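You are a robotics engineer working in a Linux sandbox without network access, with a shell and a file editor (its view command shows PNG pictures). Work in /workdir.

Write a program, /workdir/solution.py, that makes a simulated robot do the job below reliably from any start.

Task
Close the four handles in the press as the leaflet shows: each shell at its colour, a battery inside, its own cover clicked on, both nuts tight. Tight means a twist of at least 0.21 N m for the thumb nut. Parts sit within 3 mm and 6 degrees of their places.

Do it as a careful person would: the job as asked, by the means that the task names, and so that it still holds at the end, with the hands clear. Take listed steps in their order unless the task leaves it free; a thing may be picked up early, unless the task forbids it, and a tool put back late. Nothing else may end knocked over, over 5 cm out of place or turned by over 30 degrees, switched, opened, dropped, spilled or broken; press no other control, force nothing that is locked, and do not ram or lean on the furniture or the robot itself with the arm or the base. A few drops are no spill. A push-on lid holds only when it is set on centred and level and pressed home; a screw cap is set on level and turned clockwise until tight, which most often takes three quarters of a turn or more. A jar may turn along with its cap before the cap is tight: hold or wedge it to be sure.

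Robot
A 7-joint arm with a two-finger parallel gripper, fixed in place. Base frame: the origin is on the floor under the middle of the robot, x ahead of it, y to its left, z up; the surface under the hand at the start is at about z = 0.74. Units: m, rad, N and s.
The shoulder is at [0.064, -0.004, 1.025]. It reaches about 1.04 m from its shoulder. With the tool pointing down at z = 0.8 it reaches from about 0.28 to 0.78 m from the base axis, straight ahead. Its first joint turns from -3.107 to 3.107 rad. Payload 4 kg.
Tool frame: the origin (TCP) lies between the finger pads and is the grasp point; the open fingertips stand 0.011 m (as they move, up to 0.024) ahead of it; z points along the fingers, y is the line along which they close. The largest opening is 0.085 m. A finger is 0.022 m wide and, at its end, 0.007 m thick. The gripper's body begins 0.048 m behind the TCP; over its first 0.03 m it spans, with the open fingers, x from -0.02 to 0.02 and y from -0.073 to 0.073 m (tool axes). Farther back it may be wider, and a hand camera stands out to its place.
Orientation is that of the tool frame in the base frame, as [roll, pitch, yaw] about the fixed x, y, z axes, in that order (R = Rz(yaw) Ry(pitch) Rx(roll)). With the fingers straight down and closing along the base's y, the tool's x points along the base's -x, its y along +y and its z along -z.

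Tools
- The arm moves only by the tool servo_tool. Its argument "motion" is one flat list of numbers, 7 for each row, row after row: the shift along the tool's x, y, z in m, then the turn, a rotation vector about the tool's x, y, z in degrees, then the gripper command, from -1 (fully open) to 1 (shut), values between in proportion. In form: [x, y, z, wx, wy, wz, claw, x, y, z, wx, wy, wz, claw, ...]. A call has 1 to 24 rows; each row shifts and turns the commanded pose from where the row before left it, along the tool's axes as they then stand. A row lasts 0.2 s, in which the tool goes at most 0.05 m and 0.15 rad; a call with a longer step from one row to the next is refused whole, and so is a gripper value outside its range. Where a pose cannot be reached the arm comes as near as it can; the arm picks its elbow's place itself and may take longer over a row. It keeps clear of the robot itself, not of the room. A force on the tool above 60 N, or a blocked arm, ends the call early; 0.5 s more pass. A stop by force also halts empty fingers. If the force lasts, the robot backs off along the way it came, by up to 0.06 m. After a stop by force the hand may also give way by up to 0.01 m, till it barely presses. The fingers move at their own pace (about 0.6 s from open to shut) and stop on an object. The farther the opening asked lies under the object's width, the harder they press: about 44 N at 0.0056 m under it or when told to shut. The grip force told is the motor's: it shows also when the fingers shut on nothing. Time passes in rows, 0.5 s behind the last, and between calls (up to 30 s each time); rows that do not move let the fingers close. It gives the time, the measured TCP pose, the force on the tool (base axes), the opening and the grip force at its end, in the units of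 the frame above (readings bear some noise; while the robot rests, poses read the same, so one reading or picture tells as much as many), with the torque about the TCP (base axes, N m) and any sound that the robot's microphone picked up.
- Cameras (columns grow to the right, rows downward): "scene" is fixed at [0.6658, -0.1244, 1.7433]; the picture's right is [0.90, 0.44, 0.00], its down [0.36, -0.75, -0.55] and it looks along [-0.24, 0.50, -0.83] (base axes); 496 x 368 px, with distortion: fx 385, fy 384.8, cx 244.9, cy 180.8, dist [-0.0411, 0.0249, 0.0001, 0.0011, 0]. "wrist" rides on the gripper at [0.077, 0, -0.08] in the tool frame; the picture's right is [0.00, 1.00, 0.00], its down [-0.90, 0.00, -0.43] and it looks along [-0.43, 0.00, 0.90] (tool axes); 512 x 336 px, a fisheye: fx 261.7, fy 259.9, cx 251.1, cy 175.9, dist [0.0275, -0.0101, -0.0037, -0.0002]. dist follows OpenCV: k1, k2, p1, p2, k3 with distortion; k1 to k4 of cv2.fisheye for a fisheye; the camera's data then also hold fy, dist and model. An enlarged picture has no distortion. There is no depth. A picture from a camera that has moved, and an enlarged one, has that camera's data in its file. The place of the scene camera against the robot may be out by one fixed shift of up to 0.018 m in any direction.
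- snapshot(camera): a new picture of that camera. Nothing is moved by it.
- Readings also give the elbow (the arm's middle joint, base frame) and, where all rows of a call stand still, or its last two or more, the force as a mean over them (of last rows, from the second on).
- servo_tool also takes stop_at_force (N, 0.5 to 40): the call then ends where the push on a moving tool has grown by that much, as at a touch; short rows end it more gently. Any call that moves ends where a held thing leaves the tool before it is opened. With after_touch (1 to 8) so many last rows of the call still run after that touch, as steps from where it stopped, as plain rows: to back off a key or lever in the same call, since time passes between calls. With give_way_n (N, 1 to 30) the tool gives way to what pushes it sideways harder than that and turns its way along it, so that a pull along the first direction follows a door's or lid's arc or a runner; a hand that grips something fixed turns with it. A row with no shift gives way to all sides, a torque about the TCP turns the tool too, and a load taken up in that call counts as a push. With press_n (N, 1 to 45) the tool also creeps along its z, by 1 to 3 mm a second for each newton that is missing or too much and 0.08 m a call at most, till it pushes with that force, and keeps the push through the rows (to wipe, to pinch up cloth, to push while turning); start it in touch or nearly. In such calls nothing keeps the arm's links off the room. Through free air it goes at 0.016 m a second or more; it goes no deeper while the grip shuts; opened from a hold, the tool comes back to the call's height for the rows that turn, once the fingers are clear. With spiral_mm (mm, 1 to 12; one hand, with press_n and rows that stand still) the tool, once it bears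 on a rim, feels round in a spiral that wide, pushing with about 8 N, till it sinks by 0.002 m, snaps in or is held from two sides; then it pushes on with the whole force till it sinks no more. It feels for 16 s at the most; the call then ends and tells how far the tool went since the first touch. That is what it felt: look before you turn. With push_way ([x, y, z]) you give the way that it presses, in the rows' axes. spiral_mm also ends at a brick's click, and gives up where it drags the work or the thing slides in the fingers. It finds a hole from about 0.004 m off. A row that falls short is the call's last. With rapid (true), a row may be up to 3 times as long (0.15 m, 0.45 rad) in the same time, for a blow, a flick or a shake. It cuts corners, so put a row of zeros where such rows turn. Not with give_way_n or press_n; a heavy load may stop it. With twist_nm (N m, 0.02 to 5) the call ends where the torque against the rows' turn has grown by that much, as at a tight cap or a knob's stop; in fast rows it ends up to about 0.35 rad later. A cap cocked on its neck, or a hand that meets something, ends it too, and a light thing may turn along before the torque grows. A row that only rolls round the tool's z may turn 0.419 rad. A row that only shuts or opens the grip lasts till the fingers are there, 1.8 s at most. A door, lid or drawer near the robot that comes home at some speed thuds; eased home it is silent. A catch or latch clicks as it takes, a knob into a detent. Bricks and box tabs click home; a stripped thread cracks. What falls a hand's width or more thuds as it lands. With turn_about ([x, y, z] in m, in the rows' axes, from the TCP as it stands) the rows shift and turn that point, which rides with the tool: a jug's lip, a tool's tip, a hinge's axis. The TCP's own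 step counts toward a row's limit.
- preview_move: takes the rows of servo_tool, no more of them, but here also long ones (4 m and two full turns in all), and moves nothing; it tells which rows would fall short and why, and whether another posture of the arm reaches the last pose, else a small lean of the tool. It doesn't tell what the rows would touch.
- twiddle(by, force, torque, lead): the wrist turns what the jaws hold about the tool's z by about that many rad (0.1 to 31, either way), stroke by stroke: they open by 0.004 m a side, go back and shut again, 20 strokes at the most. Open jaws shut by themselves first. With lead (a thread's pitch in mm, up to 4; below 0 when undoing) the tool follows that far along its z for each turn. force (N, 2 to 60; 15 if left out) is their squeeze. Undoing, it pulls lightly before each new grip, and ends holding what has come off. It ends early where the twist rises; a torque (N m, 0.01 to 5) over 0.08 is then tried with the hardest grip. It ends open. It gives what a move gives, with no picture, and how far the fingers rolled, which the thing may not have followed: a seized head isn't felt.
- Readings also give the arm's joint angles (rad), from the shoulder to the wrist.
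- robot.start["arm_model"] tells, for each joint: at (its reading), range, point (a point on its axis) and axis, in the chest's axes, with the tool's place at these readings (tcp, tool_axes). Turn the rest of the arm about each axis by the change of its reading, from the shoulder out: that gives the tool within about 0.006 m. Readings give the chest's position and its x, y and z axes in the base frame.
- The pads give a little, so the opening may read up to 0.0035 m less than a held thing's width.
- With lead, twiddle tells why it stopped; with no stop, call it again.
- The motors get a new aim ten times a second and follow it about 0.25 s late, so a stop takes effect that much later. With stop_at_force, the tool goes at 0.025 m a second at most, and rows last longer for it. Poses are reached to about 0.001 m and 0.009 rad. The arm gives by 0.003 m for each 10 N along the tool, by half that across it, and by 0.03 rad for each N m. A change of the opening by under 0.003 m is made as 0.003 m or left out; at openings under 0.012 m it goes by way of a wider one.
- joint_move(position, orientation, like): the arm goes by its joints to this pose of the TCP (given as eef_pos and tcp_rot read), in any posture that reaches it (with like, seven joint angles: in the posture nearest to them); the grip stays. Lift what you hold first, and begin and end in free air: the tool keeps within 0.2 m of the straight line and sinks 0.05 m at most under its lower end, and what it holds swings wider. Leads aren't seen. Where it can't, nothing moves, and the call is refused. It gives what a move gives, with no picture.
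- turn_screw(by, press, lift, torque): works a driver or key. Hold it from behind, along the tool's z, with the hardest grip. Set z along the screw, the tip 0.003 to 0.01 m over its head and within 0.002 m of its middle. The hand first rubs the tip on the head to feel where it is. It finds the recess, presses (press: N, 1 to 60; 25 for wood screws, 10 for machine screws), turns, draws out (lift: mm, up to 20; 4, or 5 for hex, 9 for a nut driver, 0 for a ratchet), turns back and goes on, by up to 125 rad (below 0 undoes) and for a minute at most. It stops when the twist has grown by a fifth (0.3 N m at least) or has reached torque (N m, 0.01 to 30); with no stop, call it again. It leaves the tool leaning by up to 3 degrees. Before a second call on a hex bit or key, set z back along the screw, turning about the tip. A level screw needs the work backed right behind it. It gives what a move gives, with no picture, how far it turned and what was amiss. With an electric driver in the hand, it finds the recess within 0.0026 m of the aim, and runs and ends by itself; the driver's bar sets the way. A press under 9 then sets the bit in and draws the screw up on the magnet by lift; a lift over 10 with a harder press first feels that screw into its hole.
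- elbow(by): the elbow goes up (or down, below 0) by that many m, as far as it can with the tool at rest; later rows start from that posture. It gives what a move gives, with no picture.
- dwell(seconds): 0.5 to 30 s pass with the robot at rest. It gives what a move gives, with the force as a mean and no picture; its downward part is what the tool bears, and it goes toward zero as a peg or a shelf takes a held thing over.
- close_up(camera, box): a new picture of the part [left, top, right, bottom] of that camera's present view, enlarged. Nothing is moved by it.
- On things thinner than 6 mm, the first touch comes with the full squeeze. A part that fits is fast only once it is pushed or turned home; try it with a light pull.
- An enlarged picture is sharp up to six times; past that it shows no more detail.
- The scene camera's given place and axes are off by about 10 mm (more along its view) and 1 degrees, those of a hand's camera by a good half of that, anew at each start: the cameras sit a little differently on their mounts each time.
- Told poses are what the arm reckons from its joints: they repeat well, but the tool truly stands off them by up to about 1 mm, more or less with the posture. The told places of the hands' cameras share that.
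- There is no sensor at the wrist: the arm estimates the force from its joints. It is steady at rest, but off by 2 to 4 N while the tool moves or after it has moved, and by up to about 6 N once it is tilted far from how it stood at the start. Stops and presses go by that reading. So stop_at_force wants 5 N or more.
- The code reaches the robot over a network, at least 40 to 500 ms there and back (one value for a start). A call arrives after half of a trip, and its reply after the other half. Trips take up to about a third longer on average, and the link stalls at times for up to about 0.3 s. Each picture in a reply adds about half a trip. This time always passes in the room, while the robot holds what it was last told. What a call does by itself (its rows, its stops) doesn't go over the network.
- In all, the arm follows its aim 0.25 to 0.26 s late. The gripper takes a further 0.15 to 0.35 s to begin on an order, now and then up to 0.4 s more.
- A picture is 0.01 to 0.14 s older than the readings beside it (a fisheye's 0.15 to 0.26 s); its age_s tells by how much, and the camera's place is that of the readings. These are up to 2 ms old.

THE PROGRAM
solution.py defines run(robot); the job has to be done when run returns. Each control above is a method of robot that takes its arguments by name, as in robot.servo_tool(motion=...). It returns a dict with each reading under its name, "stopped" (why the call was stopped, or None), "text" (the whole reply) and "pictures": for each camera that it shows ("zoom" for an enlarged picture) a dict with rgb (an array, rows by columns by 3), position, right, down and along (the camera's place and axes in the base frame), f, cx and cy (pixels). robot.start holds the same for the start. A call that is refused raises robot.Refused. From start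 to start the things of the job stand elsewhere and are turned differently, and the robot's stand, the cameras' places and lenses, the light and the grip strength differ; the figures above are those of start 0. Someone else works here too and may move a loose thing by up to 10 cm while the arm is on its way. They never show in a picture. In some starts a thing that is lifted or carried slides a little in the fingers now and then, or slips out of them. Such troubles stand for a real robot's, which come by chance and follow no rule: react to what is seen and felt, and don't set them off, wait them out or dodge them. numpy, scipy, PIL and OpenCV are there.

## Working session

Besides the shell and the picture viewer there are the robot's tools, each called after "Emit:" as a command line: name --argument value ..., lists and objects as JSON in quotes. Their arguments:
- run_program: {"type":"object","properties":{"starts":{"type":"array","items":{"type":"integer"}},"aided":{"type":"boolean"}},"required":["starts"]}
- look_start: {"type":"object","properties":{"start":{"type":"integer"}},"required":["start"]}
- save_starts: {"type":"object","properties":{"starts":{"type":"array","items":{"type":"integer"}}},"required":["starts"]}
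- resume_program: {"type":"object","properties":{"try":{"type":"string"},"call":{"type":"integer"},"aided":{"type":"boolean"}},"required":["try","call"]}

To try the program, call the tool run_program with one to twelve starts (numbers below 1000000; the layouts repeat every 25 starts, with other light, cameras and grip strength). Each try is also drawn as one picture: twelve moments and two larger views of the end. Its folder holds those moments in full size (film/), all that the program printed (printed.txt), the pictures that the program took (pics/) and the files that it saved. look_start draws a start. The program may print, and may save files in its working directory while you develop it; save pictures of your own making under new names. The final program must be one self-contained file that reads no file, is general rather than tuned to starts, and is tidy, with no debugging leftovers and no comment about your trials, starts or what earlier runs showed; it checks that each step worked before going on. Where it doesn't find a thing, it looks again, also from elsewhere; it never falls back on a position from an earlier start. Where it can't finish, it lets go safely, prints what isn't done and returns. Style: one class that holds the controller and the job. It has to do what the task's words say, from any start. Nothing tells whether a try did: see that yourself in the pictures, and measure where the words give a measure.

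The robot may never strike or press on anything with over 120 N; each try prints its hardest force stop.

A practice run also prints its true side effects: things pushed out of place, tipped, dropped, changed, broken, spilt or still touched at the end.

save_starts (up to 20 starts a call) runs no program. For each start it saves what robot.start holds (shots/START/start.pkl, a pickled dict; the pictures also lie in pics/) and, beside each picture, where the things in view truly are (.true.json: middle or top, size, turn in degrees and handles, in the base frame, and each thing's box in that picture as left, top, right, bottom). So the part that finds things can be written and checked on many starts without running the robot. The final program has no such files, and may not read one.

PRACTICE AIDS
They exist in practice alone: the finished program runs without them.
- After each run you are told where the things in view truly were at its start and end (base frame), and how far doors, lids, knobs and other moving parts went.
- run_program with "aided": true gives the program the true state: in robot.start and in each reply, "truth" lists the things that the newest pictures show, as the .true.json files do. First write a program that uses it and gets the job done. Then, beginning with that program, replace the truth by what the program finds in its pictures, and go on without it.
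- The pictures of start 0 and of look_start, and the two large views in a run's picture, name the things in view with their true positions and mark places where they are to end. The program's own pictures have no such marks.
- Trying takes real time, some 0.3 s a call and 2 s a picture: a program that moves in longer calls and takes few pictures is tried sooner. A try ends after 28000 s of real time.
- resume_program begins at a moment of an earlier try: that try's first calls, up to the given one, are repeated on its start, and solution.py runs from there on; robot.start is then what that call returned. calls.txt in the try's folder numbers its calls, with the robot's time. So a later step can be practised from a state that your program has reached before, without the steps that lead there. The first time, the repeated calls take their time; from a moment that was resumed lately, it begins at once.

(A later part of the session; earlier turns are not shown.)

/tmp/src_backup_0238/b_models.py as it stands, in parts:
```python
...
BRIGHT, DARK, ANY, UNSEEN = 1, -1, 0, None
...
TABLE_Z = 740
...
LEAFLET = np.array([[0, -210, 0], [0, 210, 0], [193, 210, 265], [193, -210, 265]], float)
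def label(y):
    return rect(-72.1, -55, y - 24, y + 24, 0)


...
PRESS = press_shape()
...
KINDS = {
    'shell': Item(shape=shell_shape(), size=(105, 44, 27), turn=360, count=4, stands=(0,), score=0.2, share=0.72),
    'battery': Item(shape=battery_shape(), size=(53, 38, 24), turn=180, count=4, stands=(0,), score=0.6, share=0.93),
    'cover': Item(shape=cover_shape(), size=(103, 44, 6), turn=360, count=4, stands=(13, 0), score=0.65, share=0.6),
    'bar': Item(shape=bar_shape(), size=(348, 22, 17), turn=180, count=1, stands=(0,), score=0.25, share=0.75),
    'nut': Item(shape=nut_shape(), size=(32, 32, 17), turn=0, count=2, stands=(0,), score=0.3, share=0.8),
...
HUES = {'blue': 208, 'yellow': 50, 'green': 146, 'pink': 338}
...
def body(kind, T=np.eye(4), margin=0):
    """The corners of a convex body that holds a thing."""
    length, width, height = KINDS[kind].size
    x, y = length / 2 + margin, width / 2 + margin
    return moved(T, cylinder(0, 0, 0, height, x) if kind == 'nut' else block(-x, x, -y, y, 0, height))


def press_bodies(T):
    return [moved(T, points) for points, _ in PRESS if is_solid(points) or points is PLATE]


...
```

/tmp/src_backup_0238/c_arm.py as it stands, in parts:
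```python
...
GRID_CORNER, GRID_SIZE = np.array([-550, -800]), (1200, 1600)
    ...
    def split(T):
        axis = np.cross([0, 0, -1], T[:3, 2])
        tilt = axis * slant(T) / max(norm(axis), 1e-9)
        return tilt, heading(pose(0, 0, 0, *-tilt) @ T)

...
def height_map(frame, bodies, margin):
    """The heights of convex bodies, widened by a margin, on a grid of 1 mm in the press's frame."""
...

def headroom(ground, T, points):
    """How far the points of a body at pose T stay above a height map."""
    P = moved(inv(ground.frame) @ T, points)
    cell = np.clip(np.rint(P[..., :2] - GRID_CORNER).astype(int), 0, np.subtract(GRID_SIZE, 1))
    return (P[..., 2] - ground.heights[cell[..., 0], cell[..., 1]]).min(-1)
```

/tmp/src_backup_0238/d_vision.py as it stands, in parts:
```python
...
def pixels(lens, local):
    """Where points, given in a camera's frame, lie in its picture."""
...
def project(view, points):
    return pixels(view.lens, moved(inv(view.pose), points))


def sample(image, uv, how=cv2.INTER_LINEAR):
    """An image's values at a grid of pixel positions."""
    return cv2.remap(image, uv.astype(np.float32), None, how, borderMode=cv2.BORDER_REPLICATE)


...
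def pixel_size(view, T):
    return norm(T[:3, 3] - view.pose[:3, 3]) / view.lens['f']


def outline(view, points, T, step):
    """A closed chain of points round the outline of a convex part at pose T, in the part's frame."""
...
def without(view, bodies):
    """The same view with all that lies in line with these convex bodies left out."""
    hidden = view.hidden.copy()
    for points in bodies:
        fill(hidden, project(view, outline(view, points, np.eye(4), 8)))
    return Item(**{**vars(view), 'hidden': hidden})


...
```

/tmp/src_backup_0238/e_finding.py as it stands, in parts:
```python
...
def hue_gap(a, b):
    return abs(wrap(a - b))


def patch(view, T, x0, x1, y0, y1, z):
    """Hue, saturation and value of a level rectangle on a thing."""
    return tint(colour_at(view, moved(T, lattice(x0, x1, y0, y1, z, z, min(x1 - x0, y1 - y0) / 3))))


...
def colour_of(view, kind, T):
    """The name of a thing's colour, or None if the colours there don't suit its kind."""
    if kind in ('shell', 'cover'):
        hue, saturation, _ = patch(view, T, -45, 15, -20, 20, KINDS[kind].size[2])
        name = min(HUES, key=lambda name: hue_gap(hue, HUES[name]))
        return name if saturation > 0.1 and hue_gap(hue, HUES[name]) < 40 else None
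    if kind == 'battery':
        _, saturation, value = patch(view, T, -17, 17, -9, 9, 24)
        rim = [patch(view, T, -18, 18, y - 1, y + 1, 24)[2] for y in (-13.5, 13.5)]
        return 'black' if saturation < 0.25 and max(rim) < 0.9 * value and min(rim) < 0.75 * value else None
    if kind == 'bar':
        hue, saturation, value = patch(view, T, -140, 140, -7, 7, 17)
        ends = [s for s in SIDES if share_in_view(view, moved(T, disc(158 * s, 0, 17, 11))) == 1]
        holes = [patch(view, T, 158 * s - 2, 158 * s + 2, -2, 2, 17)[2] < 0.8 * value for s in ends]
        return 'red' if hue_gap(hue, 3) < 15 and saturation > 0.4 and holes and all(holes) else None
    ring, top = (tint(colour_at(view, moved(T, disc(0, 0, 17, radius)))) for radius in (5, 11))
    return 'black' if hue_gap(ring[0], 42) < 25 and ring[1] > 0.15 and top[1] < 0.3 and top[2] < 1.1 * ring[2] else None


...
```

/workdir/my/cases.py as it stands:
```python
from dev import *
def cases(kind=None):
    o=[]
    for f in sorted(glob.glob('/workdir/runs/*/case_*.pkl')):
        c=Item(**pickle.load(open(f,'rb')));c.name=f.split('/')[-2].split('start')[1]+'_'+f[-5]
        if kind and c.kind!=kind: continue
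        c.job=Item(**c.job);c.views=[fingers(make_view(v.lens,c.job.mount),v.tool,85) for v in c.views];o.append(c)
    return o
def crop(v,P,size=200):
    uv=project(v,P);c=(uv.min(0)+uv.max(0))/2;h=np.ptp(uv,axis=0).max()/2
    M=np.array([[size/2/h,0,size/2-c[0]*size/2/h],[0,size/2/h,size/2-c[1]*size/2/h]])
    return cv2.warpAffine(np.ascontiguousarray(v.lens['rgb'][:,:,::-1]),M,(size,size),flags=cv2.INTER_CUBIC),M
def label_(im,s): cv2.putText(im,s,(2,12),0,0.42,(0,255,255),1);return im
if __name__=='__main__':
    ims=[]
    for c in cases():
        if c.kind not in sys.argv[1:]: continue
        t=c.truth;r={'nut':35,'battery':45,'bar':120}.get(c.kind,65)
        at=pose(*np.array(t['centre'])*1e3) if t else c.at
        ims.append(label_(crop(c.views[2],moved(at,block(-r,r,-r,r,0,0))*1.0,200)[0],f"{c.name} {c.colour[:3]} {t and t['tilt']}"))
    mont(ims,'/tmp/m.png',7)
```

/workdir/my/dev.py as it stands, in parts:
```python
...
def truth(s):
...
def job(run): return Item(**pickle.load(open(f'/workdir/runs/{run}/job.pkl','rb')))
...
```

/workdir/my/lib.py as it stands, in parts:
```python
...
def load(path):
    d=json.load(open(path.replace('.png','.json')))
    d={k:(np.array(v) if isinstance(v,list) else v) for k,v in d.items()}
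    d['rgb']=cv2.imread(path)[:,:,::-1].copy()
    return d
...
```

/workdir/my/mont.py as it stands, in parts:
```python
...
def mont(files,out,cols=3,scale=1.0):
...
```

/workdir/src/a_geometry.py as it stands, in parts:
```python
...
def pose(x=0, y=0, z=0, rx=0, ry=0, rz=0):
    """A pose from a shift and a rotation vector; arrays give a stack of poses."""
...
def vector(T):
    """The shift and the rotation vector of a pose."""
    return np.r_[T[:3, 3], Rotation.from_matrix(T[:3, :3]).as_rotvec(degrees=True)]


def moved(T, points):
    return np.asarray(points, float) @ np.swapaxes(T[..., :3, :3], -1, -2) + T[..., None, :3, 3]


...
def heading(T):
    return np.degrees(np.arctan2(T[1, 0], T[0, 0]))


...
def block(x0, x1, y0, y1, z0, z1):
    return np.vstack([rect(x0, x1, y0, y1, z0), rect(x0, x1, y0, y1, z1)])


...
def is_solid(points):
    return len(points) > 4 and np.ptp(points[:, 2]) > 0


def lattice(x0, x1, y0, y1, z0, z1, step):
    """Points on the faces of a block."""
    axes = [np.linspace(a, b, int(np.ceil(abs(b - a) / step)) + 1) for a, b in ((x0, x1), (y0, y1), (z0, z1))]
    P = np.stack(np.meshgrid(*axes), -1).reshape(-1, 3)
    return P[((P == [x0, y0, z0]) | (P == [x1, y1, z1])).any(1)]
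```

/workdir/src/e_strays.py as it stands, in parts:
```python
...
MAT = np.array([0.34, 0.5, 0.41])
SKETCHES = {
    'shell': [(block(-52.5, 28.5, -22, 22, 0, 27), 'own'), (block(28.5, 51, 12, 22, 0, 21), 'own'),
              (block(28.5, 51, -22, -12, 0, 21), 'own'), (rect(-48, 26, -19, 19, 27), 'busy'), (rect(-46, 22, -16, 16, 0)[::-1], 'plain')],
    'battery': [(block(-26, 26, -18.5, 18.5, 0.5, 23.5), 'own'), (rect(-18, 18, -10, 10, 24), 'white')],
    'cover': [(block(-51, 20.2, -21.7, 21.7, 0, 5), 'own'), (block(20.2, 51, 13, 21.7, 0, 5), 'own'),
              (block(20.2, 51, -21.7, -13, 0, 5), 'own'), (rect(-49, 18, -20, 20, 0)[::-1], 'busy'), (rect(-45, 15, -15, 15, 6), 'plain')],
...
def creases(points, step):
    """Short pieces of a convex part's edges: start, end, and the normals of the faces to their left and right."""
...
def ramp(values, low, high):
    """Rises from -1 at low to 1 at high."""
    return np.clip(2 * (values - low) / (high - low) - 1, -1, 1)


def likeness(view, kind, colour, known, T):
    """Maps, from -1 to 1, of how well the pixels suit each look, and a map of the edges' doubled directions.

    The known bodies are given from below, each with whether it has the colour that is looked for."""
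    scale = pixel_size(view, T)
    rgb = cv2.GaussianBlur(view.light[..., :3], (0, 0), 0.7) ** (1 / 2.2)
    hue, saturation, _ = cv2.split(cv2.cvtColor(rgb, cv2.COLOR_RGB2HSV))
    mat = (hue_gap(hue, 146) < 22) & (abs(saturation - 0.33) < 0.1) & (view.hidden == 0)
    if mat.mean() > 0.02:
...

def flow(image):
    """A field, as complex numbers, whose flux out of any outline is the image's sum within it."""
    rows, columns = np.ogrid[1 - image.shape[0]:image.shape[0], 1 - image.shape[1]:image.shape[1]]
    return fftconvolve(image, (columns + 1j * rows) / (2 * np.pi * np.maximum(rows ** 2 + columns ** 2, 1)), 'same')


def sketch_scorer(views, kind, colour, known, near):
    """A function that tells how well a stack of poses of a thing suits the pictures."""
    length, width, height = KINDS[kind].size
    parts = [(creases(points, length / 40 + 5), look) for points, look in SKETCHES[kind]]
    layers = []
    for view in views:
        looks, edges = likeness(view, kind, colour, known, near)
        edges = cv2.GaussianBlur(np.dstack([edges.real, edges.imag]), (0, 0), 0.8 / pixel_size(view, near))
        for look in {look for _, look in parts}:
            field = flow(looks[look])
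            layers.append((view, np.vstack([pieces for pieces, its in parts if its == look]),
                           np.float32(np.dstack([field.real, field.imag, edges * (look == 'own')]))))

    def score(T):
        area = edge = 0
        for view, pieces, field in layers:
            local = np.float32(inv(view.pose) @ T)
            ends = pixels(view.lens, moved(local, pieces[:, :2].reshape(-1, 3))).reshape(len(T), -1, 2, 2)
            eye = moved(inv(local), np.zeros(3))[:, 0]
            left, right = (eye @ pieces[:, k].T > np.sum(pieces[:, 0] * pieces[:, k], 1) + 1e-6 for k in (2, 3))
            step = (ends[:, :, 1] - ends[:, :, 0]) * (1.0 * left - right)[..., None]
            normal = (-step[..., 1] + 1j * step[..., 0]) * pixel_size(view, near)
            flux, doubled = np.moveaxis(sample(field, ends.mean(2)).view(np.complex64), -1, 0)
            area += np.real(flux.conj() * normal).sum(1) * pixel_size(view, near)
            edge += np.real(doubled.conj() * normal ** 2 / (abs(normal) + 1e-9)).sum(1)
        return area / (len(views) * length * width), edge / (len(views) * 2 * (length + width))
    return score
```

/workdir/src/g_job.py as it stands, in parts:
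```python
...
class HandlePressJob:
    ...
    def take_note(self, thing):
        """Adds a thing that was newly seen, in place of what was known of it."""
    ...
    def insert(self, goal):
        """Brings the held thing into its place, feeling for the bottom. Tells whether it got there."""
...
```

View /tmp/m.png

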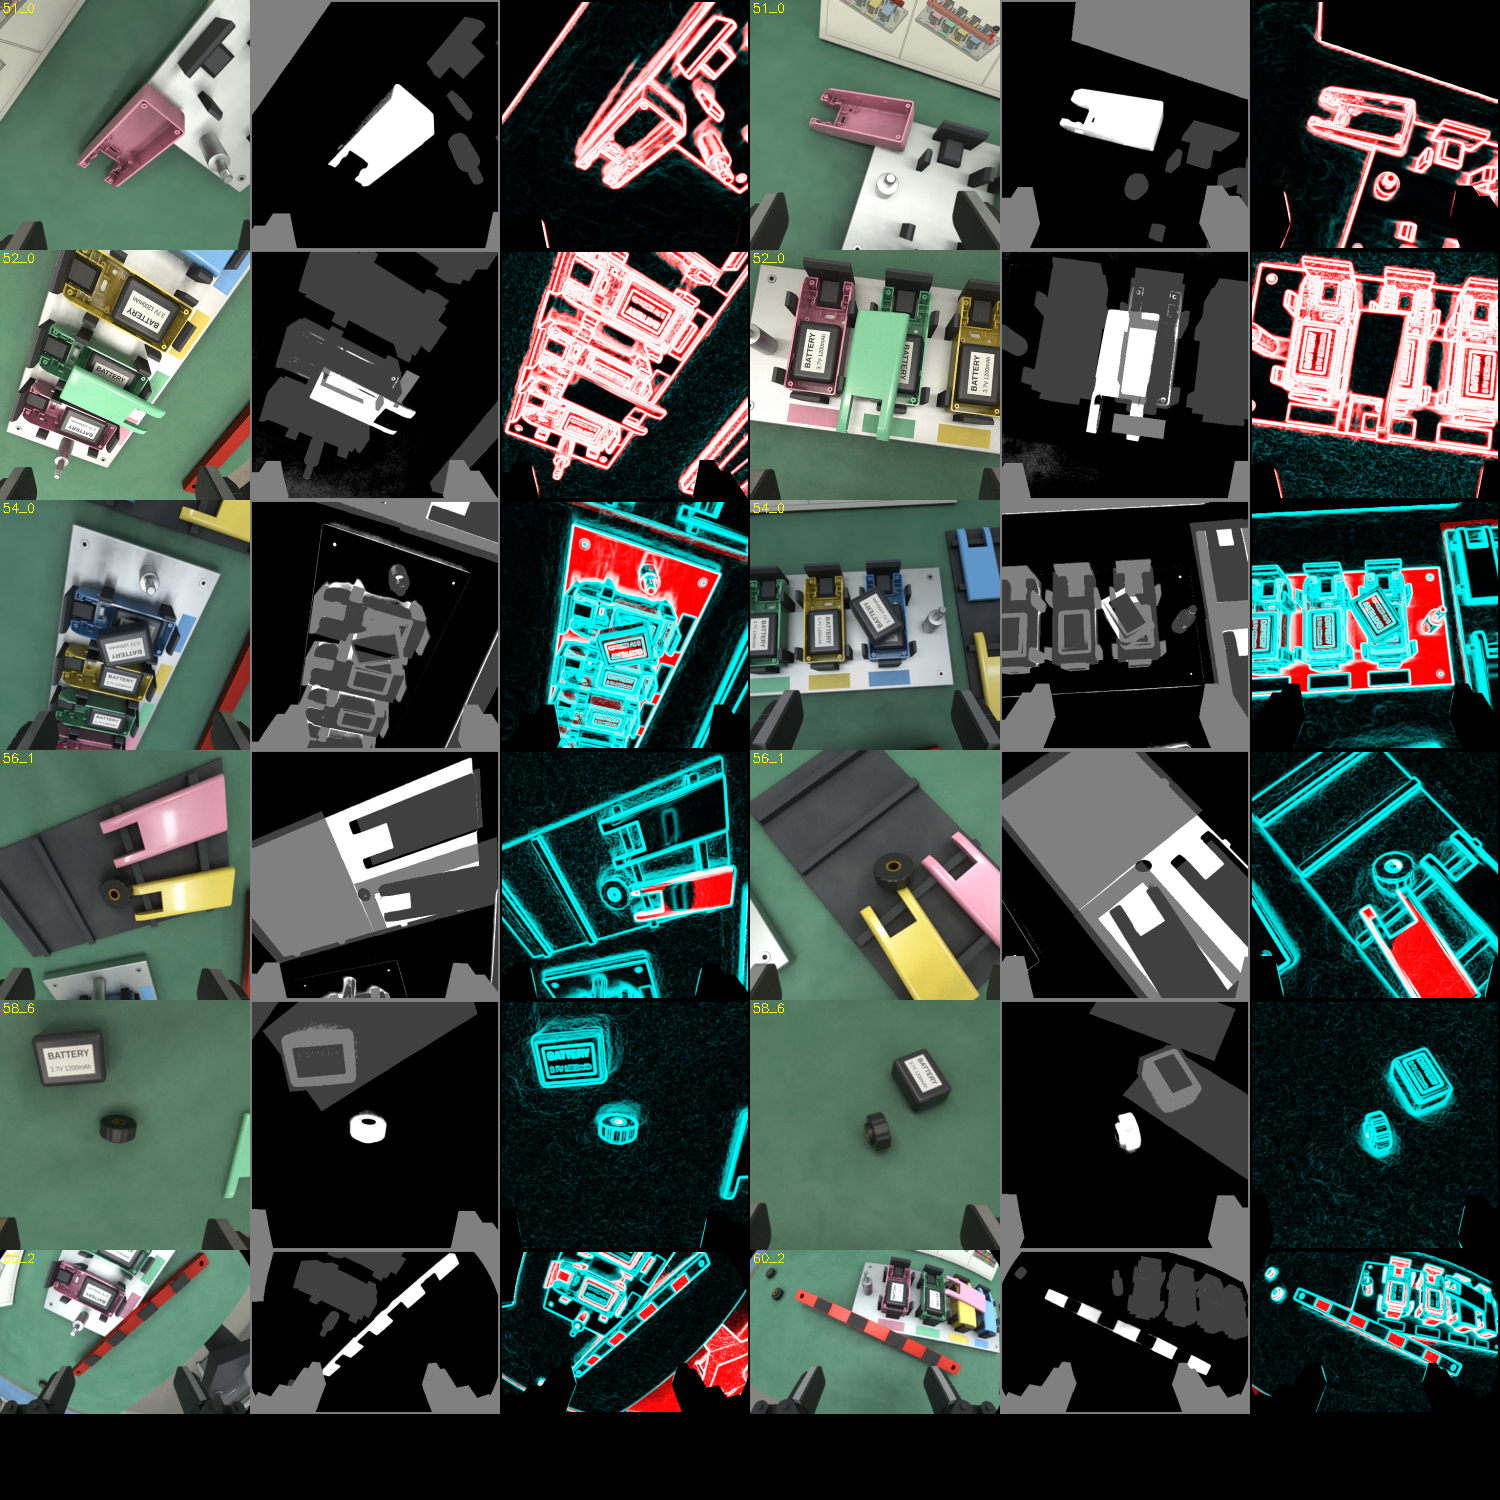

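```bash
cd /workdir/my && cat > /tmp/v4.py <<'E'
import sys; sys.path.insert(0,'/workdir/my')
from cases import *
for c in cases():
    if c.name.endswith('_0') or c.name=='56_1':
        j=c.job
        rest=[b for b in j.fixtures if len(b)==4 and abs(norm(b[0]-b[1])-144)<1]
        print(c.name,len(rest),[np.round(moved(inv(j.press),b.mean(0))[0]) for b in rest])
        print('   ',[(t.colour,np.round(vector(inv(j.press)@t.pose)[[0,1,2,5]])) for t in j.things if t.kind=='cover'])
for s in range(12):
    th=json.load(open(f'/workdir/shots/{s}/pics/000_scene.true.json'))['things']
    r=[t for t in th if t['name']=='cover rest'][0];R=pose(*np.array(r['centre'])*1e3,rz=r['yaw'])
    print(s,r['size'],r['yaw'],[tuple(np.round(vector(inv(R)@pose(*np.array(t['centre'])*1e3,rz=t['yaw']))[[0,1,5]]).astype(int).tolist()) for t in th if 'handle cover' in t['name']])
E
python3 /tmp/v4.py; grep -n "take_note.*cover\|forget.*cover" ../runs/017_start56/log.txt | head -20
```

```text
50_0 5 [array([324., -49., 110.]), array([  11., -319.,  -10.]), array([-134., -318.,  -10.]), array([  12., -243.,  -10.]), array([-133., -242.,  -10.])]
    [('green', array([ 7., 35., 28.,  0.])), ('pink', array([  7., 105.,  28.,  -0.])), ('blue', array([   7., -104.,   28.,    0.])), ('yellow', array([  7., -35.,  28.,   0.]))]
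51_0 5 [array([302.,  68., 110.]), array([  50., -308.,  -10.]), array([ -94., -303.,  -10.]), array([  52., -232.,  -10.]), array([ -91., -226.,  -10.])]
    [('green', array([  51., -307.,   -1.,   -2.])), ('pink', array([ -95., -302.,   -1.,   -2.])), ('blue', array([  54., -231.,   -1.,   -2.])), ('yellow', array([ -92., -227.,   -1.,   -2.]))]
52_0 5 [array([324.,  67., 110.]), array([  56., -322.,  -10.]), array([  54., -246.,  -10.]), array([ -88., -326.,  -10.]), array([ -91., -249.,  -10.])]
    [('blue', array([   7., -105.,   28.,   -0.])), ('pink', array([ -88., -326.,   -1.,    2.])), ('yellow', array([ -90., -249.,   -1.,    2.]))]
54_0 5 [array([342., -14., 110.]), array([  80., -308.,  -10.]), array([  78., -232.,  -10.]), array([ -64., -310.,  -10.]), array([ -66., -234.,  -10.])]
    [('green', array([  80., -308.,   -1.,    2.])), ('blue', array([  78., -232.,   -1.,    2.])), ('pink', array([ -64., -311.,   -1.,    1.])), ('yellow', array([ -66., -235.,   -1.,    1.]))]
55_0 5 [array([338.,  -2., 110.]), array([ -25., -327.,  -10.]), array([ -22., -251.,  -10.]), array([-166., -247.,  -10.]), array([-169., -324.,  -10.])]
    [('green', array([ -25., -327.,   -1.,   -2.])), ('blue', array([ -22., -251.,   -1.,   -2.])), ('yellow', array([-166., -247.,   -1.,   -2.])), ('pink', array([-169., -324.,   -1.,   -1.]))]
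56_0 4 [array([300.,  62., 110.]), array([  23., -329.,  -10.]), array([  17., -253.,  -10.]), array([-128., -263.,  -10.])]
    [('blue', array([   6., -105.,   28.,   -0.])), ('yellow', array([-127., -264.,   -1.,    4.])), ('pink', array([-129., -339.,  -14.,    4.]))]
56_1 4 [array([300.,  62., 110.]), array([  23., -329.,  -10.]), array([  17., -253.,  -10.]), array([-128., -263.,  -10.])]
    [('blue', array([   6., -105.,   28.,   -0.])), ('yellow', array([-127., -264.,   -1.,    4.])), ('pink', array([-129., -339.,  -14.,    4.]))]
57_0 5 [array([288., -22., 110.]), array([  21., -330.,  -10.]), array([  16., -255.,  -10.]), array([-123., -340.,  -10.]), array([-129., -264.,  -10.])]
    [('blue', array([   6., -104.,   28.,   -0.])), ('pink', array([-123., -341.,   -1.,    4.])), ('yellow', array([  7., -34.,  28.,   0.]))]
58_0 8 [array([327.,  48., 110.]), array([102., 394., -10.]), array([ -12., -302.,  -10.]), array([  -2., -226.,  -10.]), array([-155., -283.,  -10.]), array([-146., -207.,  -10.]), array([ 25., 296., -10.]), array([-155., -284.,  -10.])]
    [('green', array([ -12., -301.,   -1.,   -7.])), ('blue', array([  -2., -226.,   -1.,   -7.])), ('yellow', array([-145., -209.,   -1.,   -7.])), ('pink', array([-155., -283.,   -1.,   -7.]))]
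60_0 5 [array([321.,  -4., 110.]), array([  19., -328.,  -10.]), array([  19., -251.,  -10.]), array([-125., -328.,  -10.]), array([-125., -252.,  -10.])]
    [('green', array([  18., -328.,   -1.,    0.])), ('blue', array([   6., -104.,   28.,   -0.])), ('yellow', array([  7., -36.,  28.,  -0.]))]
0 [0.14, 0.26, 0.013] -45.0 [(37, -74, 90), (38, 71, 90), (-38, -74, 90), (-38, 71, 90)]
28:  15   28.7     take_note <green cover loose [  22.7 -328.5   -0.7    0.     0.     4.3]>
29:  15   28.7     take_note <blue cover loose [  17.1 -252.8   -0.7    0.     0.     4.9]>
30:  15   28.7     take_note <yellow cover loose [-127.8 -263.4   -0.7    0.     0.     4. ]>
31:  15   28.7     take_note <pink cover loose [-128.6 -339.3  -13.5    0.     0.     4.2]>
410: 177  406.0 forget <green cover gone [  21.8 -328.4   -1.8    0.     0.     4.3]>
487: 234  523.9     forget <yellow cover gone [-126.7 -263.8   -1.1    0.     0.     4.3]>
488: 234  523.9     forget <pink cover gone [-128.6 -339.3  -13.5    0.     0.     4.2]>
489: 234  523.9     take_note <yellow cover loose [-128.5 -266.1   -1.1    0.     0.    -3.6]>
490: 234  523.9     take_note <pink cover loose [-121.9 -339.5   -1.     0.     0.     4.3]>
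492: 234  523.9   forget <yellow cover gone [-126.7 -263.8   -1.1    0.     0.     4.3]>
511: 244  558.0 forget <pink cover gone [-121.8 -339.4   -1.9    0.     0.     4.3]>Traceback (most recent call last):
  File "/tmp/v4.py", line 11, in <module>
    r=[t for t in th if t['name']=='cover rest'][0];R=pose(*np.array(r['centre'])*1e3,rz=r['yaw'])
      ~~~~~~~~~~~~~~~~~~~~~~~~~~~~~~~~~~~~~~~~~~^^^
IndexError: list index out of range
```

```bash
cd /workdir && grep -n "take_note\|forget\|search" runs/017_start58/log.txt | head -40; for s in 25 26 27 28 29 30 31 32 33 34 35 36; do echo $s $(grep -c "take_note.*cover" runs/015_start$s/log.txt) $(grep "take_note.*cover" runs/015_start$s/log.txt | awk '{print $(NF-3)}'); done
```

```text
19:  15   29.8     take_note <pink shell loose [ 24.3 290.7 -13.6   0.    0.   89.5]>
20:  15   29.8     take_note <green shell loose [-87.  220.8 -13.6   0.    0.   65.5]>
21:  15   29.8     take_note <black battery loose [-107.   108.9  -13.6    0.     0.    10.9]>
22:  15   29.8     take_note <yellow cover loose [101.6 394.5  -0.6   0.    0.  100.5]>
23:  15   29.8     take_note <black nut loose [-78.1 417.9 -13.6   0.    0.  -45. ]>
25:  15   29.8     take_note <black battery loose [ -87.7 -410.2  -13.6    0.     0.    54.6]>
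26:  15   29.8     take_note <green cover loose [ -11.7 -301.6   -0.7    0.     0.    -7.4]>
27:  15   29.8     take_note <blue cover loose [  -2.1 -226.3   -0.7    0.     0.    -6.9]>
28:  15   29.8     take_note <pink cover loose [-154.8 -283.4   -0.7    0.     0.    -7.4]>
29:  15   29.8       forget <yellow cover gone [101.6 394.5  -0.6   0.    0.  100.5]>
30:  15   29.8     take_note <yellow cover loose [-146.3 -207.4   -0.7    0.     0.    -7.6]>
31:  15   29.8     take_note <black nut loose [  85.3 -442.3  -13.6    0.     0.   -45. ]>
33:  15   29.8     forget <pink shell gone [ 24.3 290.7 -13.6   0.    0.   89.5]>
34:  15   29.8     take_note <black battery loose [-114.   -64.   -13.6    0.     0.    56.3]>
35:  15   29.8     take_note <black battery loose [-106.    23.5  -13.6    0.     0.   -11.1]>
36:  15   29.8       forget <pink cover gone [-154.8 -283.4   -0.7    0.     0.    -7.4]>
37:  15   29.8     take_note <pink cover loose [ 24.8 296.2  -0.6   0.    0.   87.9]>
38:  15   29.8     take_note <red bar loose [-212.9   26.4  -13.6    0.     0.    84.7]>
40:  15   29.8   > search <function HandlePressJob.survey.<locals>.<lambda> at 0x7f6f4b618400>
43:  17   62.3       take_note <blue shell loose [-159.5  332.7  -13.6    0.     0.     1.3]>
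50:  21   88.2         forget <pink cover gone [ 28.7 291.7  -0.6   0.    0.   90. ]>
51:  21   88.2       take_note <pink cover loose [-154.6 -283.7   -0.7    0.     0.    -7.6]>
64:  29  139.9       take_note <pink shell loose [ 24.  290.9 -13.6   0.    0.   89.9]>
68:  31  151.0       take_note <yellow shell loose [100.4 397.7 -13.6   0.    0.  100.1]>
70:  31  151.0   < search True (77.6s)
242: 105  339.6 forget <black battery gone [-107.2  108.4  -13.6    0.     0.    10.9]>
270: 123  382.0 forget <yellow cover gone [-145.5 -207.9   -1.5    0.     0.    -7.3]>
289: 137  410.6     take_note <black battery loose [ 25.1 339.9 -13.6   0.    0.   60.7]>
299: 143  429.2 forget <black nut gone [-78.6 418.5 -13.2   0.    0.  -45. ]>
326: 163  471.2 forget <red bar gone [-213.8   25.6  -14.1    0.     0.    84.8]>
345: 175  493.1     forget <black battery gone [-114.   -64.   -13.6    0.     0.    55.9]>
346: 175  493.1     take_note <black battery loose [-109.   -66.1  -13.6    0.     0.    68.9]>
348: 175  493.1   forget <black battery gone [-114.   -64.   -13.6    0.     0.    55.9]>
369: 186  536.3 forget <green cover gone [ -12.2 -301.9   -1.7    0.     0.    -7.3]>
395: 205  587.6 forget <black nut gone [  85.7 -442.5  -13.3    0.     0.   -45. ]>
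25 4 -0.7 -0.7 -0.7 -0.7
26 4 0. 0. -0.7 -0.7
27 4 -0.7 -0.7 -0.7 -0.7
28 4 -0.7 -0.7 -0.7 -0.7
29 4 0. -0.7 -0.7 -0.7
30 4 -0.7 -0.7 -0.7 -0.7
31 4 -0.7 -0.7 -0.7 -0.6
32 4 -0.7 0. -0.7 -0.7
33 4 -0.7 -0.7 -0.7 -0.7
34 4 -0.7 -0.7 -0.7 -0.7
35 4 -0.7 -0.7 -0.7 -0.7
36 4 -0.7 -0.7 -0.7 -0.7
```

```bash
cd /workdir && python3 - <<'E'
f='src/e_finding.py';s=open(f).read()
s=s.replace("""        hue, saturation, _ = patch(view, T, -45, 15, -20, 20, KINDS[kind].size[2])
        name = min(HUES, key=lambda name: hue_gap(hue, HUES[name]))
        return name if saturation > 0.1 and hue_gap(hue, HUES[name]) < 40 else None
""","""        hue, saturation, value = patch(view, T, -45, 15, -20, 20, KINDS[kind].size[2])
        name = min(HUES, key=lambda name: hue_gap(hue, HUES[name]))
        below = patch(view, T, 28, 46, -6, 6, 0)
        if kind == 'cover' and (value < 1.3 * below[2] or (below[1] < 0.22) != (T[2, 3] > TABLE_Z + 6)):
            return None
        return name if saturation > 0.1 and hue_gap(hue, HUES[name]) < 40 else None
""")
open(f,'w').write(s)
f='src/e_strays.py';s=open(f).read()
a=s.index("def likeness");b=s.index("def flow")
s=s[:a]+'''def likeness(view, kind, colour, known, scale):
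    """Maps of how well the pixels suit each look, and a map of the edges' doubled directions.

    The known bodies are given from below, each with its colour. Where they explain a look, it counts for nothing."""
    rgb = cv2.GaussianBlur(view.light[..., :3], (0, 0), 0.7) ** (1 / 2.2)
    hue, saturation, _ = cv2.split(cv2.cvtColor(rgb, cv2.COLOR_RGB2HSV))
    mat = (hue_gap(hue, 146) < 22) & (abs(saturation - 0.33) < 0.1) & (view.hidden == 0)
    if mat.mean() > 0.02:
        rgb = np.float32(rgb * MAT / np.median(rgb[mat], 0))
    hue, saturation, value = cv2.split(cv2.cvtColor(rgb, cv2.COLOR_RGB2HSV))
    gy, gx = np.gradient(np.log(cv2.GaussianBlur(rgb, (0, 0), max(0.4 / scale, 0.5)) + 0.05), axis=(0, 1))
    doubled = np.sum((gx + 1j * gy) ** 2, 2) / scale ** 2
    strength = abs(doubled)
    edges = doubled / (cv2.dilate(strength, np.ones((2 * int(1.3 / scale + 1) + 1,) * 2)) + 0.06 ** 2)
    busy = ramp(cv2.GaussianBlur(strength / (strength + 0.08 ** 2), (0, 0), 1.5 / scale), 0.1, 0.45)

    def hued(middle, least):
        return np.minimum(ramp(hue_gap(hue, middle), 24, 12), ramp(saturation, 0.6 * least, least))

    dark = np.minimum(ramp(saturation * value, 0.085, 0.045), ramp(value, 0.52, 0.36))
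    if colour == 'black':
        own = dark
    elif colour == 'red':
        own = hued(4, 0.6)
    elif kind == 'cover':
        own = np.minimum(hued(HUES[colour], 0.18), ramp(value, 0.52, 0.68))
    else:
        own = hued(HUES[colour], 0.25)
        if colour == 'green':
            own = np.minimum(own, np.maximum(ramp(saturation, 0.34, 0.42), busy))
    names, index = [None] + [name for _, name in known], np.zeros(own.shape, np.int32)
    for k, (points, _) in enumerate(known):
        cv2.fillPoly(index, [np.int32(16 * project(view, outline(view, points, np.eye(4), 8)))], k + 1, shift=4)
    same, yellow = (np.equal(names, name)[index] for name in (colour, 'yellow'))
    own = np.clip(own, np.where(index > 0, -0.5, -1), np.where(same, 0, 1))
    looks = {'own': own, 'busy': busy / 3, 'plain': -busy / 3, 'dark': dark - own,
             'white': np.minimum(ramp(saturation, 0.2, 0.1), ramp(value, 0.4, 0.6)) - own,
             'brass': 3 * (np.minimum(hued(43, 0.5), 1 - yellow) + 0.3)}
    return {look: image * (view.hidden == 0) for look, image in looks.items()}, edges * (view.hidden == 0)


'''+s[b:]
a=s.index("def sketch_scorer")
s=s[:a]+'''def sketch_scorer(views, kind, colour, known, ground, near):
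    """A function that tells how well a stack of poses of a thing suits the pictures and what it can lie on."""
    length, width, height = KINDS[kind].size
    parts = [(creases(points, length / 40 + 5), look) for points, look in SKETCHES[kind]]
    inside = moved(pose(z=height / 2), 0.7 * lattice(-length / 2, length / 2, -width / 2, width / 2, -height / 2, height / 2, 16))
    layers = []
    for view in views:
        scale = pixel_size(view, near)
        looks, edges = likeness(view, kind, colour, known, scale)
        edges = cv2.GaussianBlur(np.dstack([edges.real, edges.imag]), (0, 0), 0.6 / scale)
        for look in dict.fromkeys(look for _, look in parts):
            field = scale * flow(looks[look])
            layers.append((view, scale, np.vstack([pieces for pieces, its in parts if its == look]),
                           np.float32(np.dstack([field.real, field.imag, edges * (look not in ('busy', 'plain'))]))))

    def score(T):
        area = edge = 0
        for view, scale, pieces, field in layers:
            local = inv(view.pose) @ T
            eye = inv(local)[:, :3, 3]
            left, right = (eye @ pieces[:, k].T > np.sum(pieces[:, 0] * pieces[:, k], 1) + 1e-6 for k in (2, 3))
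            start, end = (pixels(view.lens, moved(local, pieces[:, k])) for k in (0, 1))
            normal = (end - start) @ [1j * scale, -scale] * (1.0 * left - right)
            flux, doubled = np.moveaxis(sample(field, (start + end) / 2).view(np.complex64), -1, 0)
            area += np.real(flux.conj() * normal).sum(1)
            edge += np.real(doubled.conj() * normal ** 2 / (abs(normal) + 1e-9)).sum(1)
        sunk = np.clip(-headroom(ground, T, inside, np.asarray), 0, 8).mean(1) / 4
        return area / (len(views) * length * width), edge / (len(views) * 2 * (length + width)), sunk
    return score


def find_stray(views, kind, colour, known, ground, near, spread):
    """The pose of a thing that lies anyhow within a spread of a point, and how well it suits the pictures."""
    terms, random = sketch_scorer(views, kind, colour, known, ground, near), np.random.default_rng(0)
    length, _, height = KINDS[kind].size
    middle = pose(z=-height / 2)

    def score(T):
        area, edge, sunk = terms(T.reshape(-1, 4, 4) @ middle)
        return (area + 1.5 * edge - sunk).reshape(T.shape[:-2])

    tries = 8000
    tilts = random.normal(size=(2, tries)) * random.choice((10, 30, 100), tries) * [[1], [min(50 / length, 1)]]
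    T = pose(*near[:2, 3:] + random.uniform(-spread, spread, (2, tries)), TABLE_Z + random.uniform(3, 70, tries),
             rz=random.uniform(0, 360, tries)) @ pose(0, 0, 0, *tilts)
    flips = np.array([pose(rx=a) @ pose(rz=b) for a in (0, 90, 180, 270) for b in (0, 180)])
    for count, step, flip in ((80, 8, False), (40, 5, False), (6, 3, True), (12, 2, False), (2, 1.2, True), (5, 0.6, False)):
        T = T[np.argsort(-score(T))[:count]]
        if flip:
            T = (T[:, None] @ flips).reshape(-1, 4, 4)
        spreads = step * np.array([length / 100 + 0.5, 1, 1, 3, 140 / length, 140 / length])
        for _ in range(4):
            steps = random.normal(size=(len(T), 16, 6)) * spreads * (random.random((len(T), 16, 6)) < 0.6)
            steps[:, 0] = 0
            trials = T[:, None] @ pose(*steps.reshape(-1, 6).T).reshape(len(T), 16, 4, 4)
            T = trials[np.arange(len(T)), score(trials).argmax(1)]
    best = T[score(T).argmax()]
    return Item(pose=best @ middle, score=score(best[None])[0], terms=np.ravel(terms(best[None] @ middle)))
'''
open(f,'w').write(s)
f='src/c_arm.py';s=open(f).read()
s=s.replace('''def headroom(ground, T, points):
    """How far the points of a body at pose T stay above a height map."""
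    P = moved(inv(ground.frame) @ T, points)
    cell = np.clip(np.rint(P[..., :2] - GRID_CORNER).astype(int), 0, np.subtract(GRID_SIZE, 1))
    return (P[..., 2] - ground.heights[cell[..., 0], cell[..., 1]]).min(-1)
''','''def clearances(ground, T, points):
    """How far each point of a body at pose T stays above a height map."""
    P = moved(inv(ground.frame) @ T, points)
    cell = np.clip(np.rint(P[..., :2] - GRID_CORNER).astype(int), 0, np.subtract(GRID_SIZE, 1))
    return P[..., 2] - ground.heights[cell[..., 0], cell[..., 1]]


def headroom(ground, T, points):
    return clearances(ground, T, points).min(-1)
''')
open(f,'w').write(s)
f='src/e_strays.py';s=open(f).read()
s=s.replace("headroom(ground, T, inside, np.asarray)","clearances(ground, T, inside)")
open(f,'w').write(s)
E
cat > my/h2.py <<'E'
from cases import *
def known_of(j):
    rest=[b for b in j.fixtures if len(b)==4 and abs(norm(b[0]-b[1])-144)<1 and b[0,2]<750 and moved(inv(j.press),b[0])[0,1]<0]
    k=[(moved(j.press,label(n.y)),n.colour) for n in j.nests]+[(b,'black') for b in rest]
    k+=[(body(t.kind,t.pose,1),t.colour) for t in sorted(j.things,key=lambda t:t.pose[2,3])]
    k+=[(moved(j.press,P),'black' if c==DARK else 'steel') for P,c in PRESS if is_solid(P)]
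    g=height_map(j.press,press_bodies(j.press)+rest+[body(t.kind,t.pose) for t in j.things if t.kind!='shell' or t.state!='placed'],0)
    return k,g
def show(v,kind,T,size=200):
    r={'nut':35,'battery':45,'bar':170}.get(kind,65)
    im,M=crop(v,moved(pose(*T[:3,3]),block(-r,r,-r,r,0,0)),size)
    for P,look in SKETCHES[kind]:
        pc=creases(P,8);eye=(inv(T)@v.pose)[:3,3]
        l,r_=(pc[:,k]@eye>np.sum(pc[:,0]*pc[:,k],1)+1e-6 for k in(2,3))
        for p in pc[l!=r_]:
            uv=project(v,moved(T,p[:2]))@M[:,:2].T+M[:,2]
            cv2.polylines(im,[np.int32(uv*16)],False,{'own':(0,0,255),'plain':(255,255,0)}.get(look,(255,0,255)),1,cv2.LINE_AA,4)
    return im
if __name__=='__main__':
  ims=[]
  for c in cases():
    if c.name not in sys.argv[1:]: continue
    views=[without(v,[moved(c.job.leaflet,LEAFLET)]) for v in c.views]
    k,g=known_of(c.job);t0=time.time()
    r=find_stray(views,c.kind,c.colour,k,g,c.at,100 if c.kind=='bar' else 30)
    T=r.pose;mid=(T@pose(z=KINDS[c.kind].size[2]/2))[:3,3]
    print(c.name,c.kind,'%.2f'%r.score,r.terms,'err',mid-np.array(c.truth['centre'])*1e3,'tilt %.0f'%np.degrees(np.arccos(T[2,2])),c.truth['tilt'],'yaw %.0f'%heading(T),c.truth['yaw'],'%.1fs'%(time.time()-t0))
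    ims+=[label_(show(v,c.kind,T),c.name) for v in views[1:3]]
  mont(ims,'/tmp/m.png',8)
E
cd my && python3 h2.py 51_0 51_1 51_2 51_3 51_4 52_0 52_1 52_2 52_3 54_0 54_1 54_3 55_0 55_1 56_0 56_1 56_2 58_1 58_2 58_3 58_5 58_6 60_0 60_1 60_2 60_3
```

```text
51_0 shell 1.26 [0.67 0.4  0.  ] err [-0.75 -0.87  1.59] tilt 13 13 yaw 134 134.0 4.6s
51_1 battery 1.55 [0.64 0.61 0.  ] err [ 0.38 -1.63 -1.03] tilt 3 0 yaw 57 58.0 2.8s
51_2 cover 1.67 [0.79 0.59 0.  ] err [-0.7  -1.58 -0.77] tilt 1 0 yaw 32 32.0 4.4s
51_3 nut 1.04 [0.54 0.33 0.  ] err [-0.64 -0.86  0.2 ] tilt 91 90 yaw -52 134.0 3.8s
51_4 bar 1.54 [0.48 0.71 0.  ] err [-39.88 -41.57 -42.88] tilt 177 51 yaw 134 -45.0 3.4s
52_0 cover 1.19 [0.66 0.36 0.01] err [ 0.9  -1.33  0.66] tilt 17 12 yaw 178 178.0 4.5s
52_1 nut 0.77 [0.5  0.18 0.  ] err [-26.84 -50.12  20.77] tilt 9 0 yaw -60 -87.0 3.6s
52_2 bar 1.39 [0.54 0.57 0.  ] err [ 1.2  -2.26  0.36] tilt 90 90 yaw -94 -94.0 3.3s
52_3 cover 1.26 [0.4  0.57 0.  ] err [ 0.75 -0.84 -0.58] tilt 6 5 yaw -34 -35.0 4.3s
54_0 battery 1.16 [0.35 0.54 0.  ] err [-0.67  0.92 -0.11] tilt 2 2 yaw 73 73.0 2.7s
54_1 cover 1.62 [0.79 0.55 0.  ] err [-0.57  1.51 -0.33] tilt 0 0 yaw 8 8.0 4.4s
54_3 bar 1.71 [0.55 0.77 0.  ] err [-37.19 -35.01 -40.85] tilt 175 45 yaw -45 -45.0 3.2s
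55_0 battery 0.86 [0.43 0.29 0.  ] err [ 2.17  0.26 -2.  ] tilt 89 87 yaw 154 154.0 2.8s
55_1 cover 1.69 [0.89 0.53 0.  ] err [ 0.98 -0.44  0.67] tilt 11 11 yaw 32 32.0 4.3s
56_0 cover 1.29 [0.79 0.33 0.  ] err [ 0.3  -1.12  1.75] tilt 7 12 yaw -35 -35.0 4.5s
56_1 nut 1.00 [0.54 0.3  0.  ] err [ 1.32 -1.51 -0.68] tilt 12 26 yaw -3 -92.0 3.6s
56_2 bar 1.75 [0.8  0.63 0.  ] err [-0.51 -1.5  -1.91] tilt 145 136 yaw -49 131.0 3.3s
58_1 cover 1.10 [0.52 0.39 0.  ] err [-1.11 -1.22  0.06] tilt 26 26 yaw 2 2.0 4.5s
58_2 nut 1.43 [0.72 0.47 0.  ] err [-0.64 -0.66  0.02] tilt 137 139 yaw 124 -29.0 3.6s
58_3 bar 1.29 [0.32 0.64 0.  ] err [-0.11 -1.28  1.53] tilt 91 90 yaw 132 -48.0 3.4s
58_5 cover 1.66 [0.73 0.64 0.02] err [-0.67 -1.07  0.41] tilt 4 0 yaw -165 -165.0 4.4s
58_6 nut 1.23 [0.57 0.44 0.  ] err [-1.04 -1.29  0.3 ] tilt 91 90 yaw 52 -83.0 3.7s
60_0 cover 1.28 [0.69 0.39 0.  ] err [ 0.97 -1.76 -0.59] tilt 1 4 yaw 127 127.0 4.5s
60_1 nut 1.47 [0.76 0.48 0.  ] err [ 1.82 -2.35  0.26] tilt 175 180 yaw -2 156.0 3.6s
60_2 bar 1.80 [0.67 0.75 0.  ] err [ 0.8  -2.91 -1.89] tilt 172 166 yaw -60 120.0 3.3s
60_3 cover 1.74 [0.85 0.59 0.  ] err [ 1.9  -1.33  0.35] tilt 3 0 yaw 88 88.0 4.4s
```

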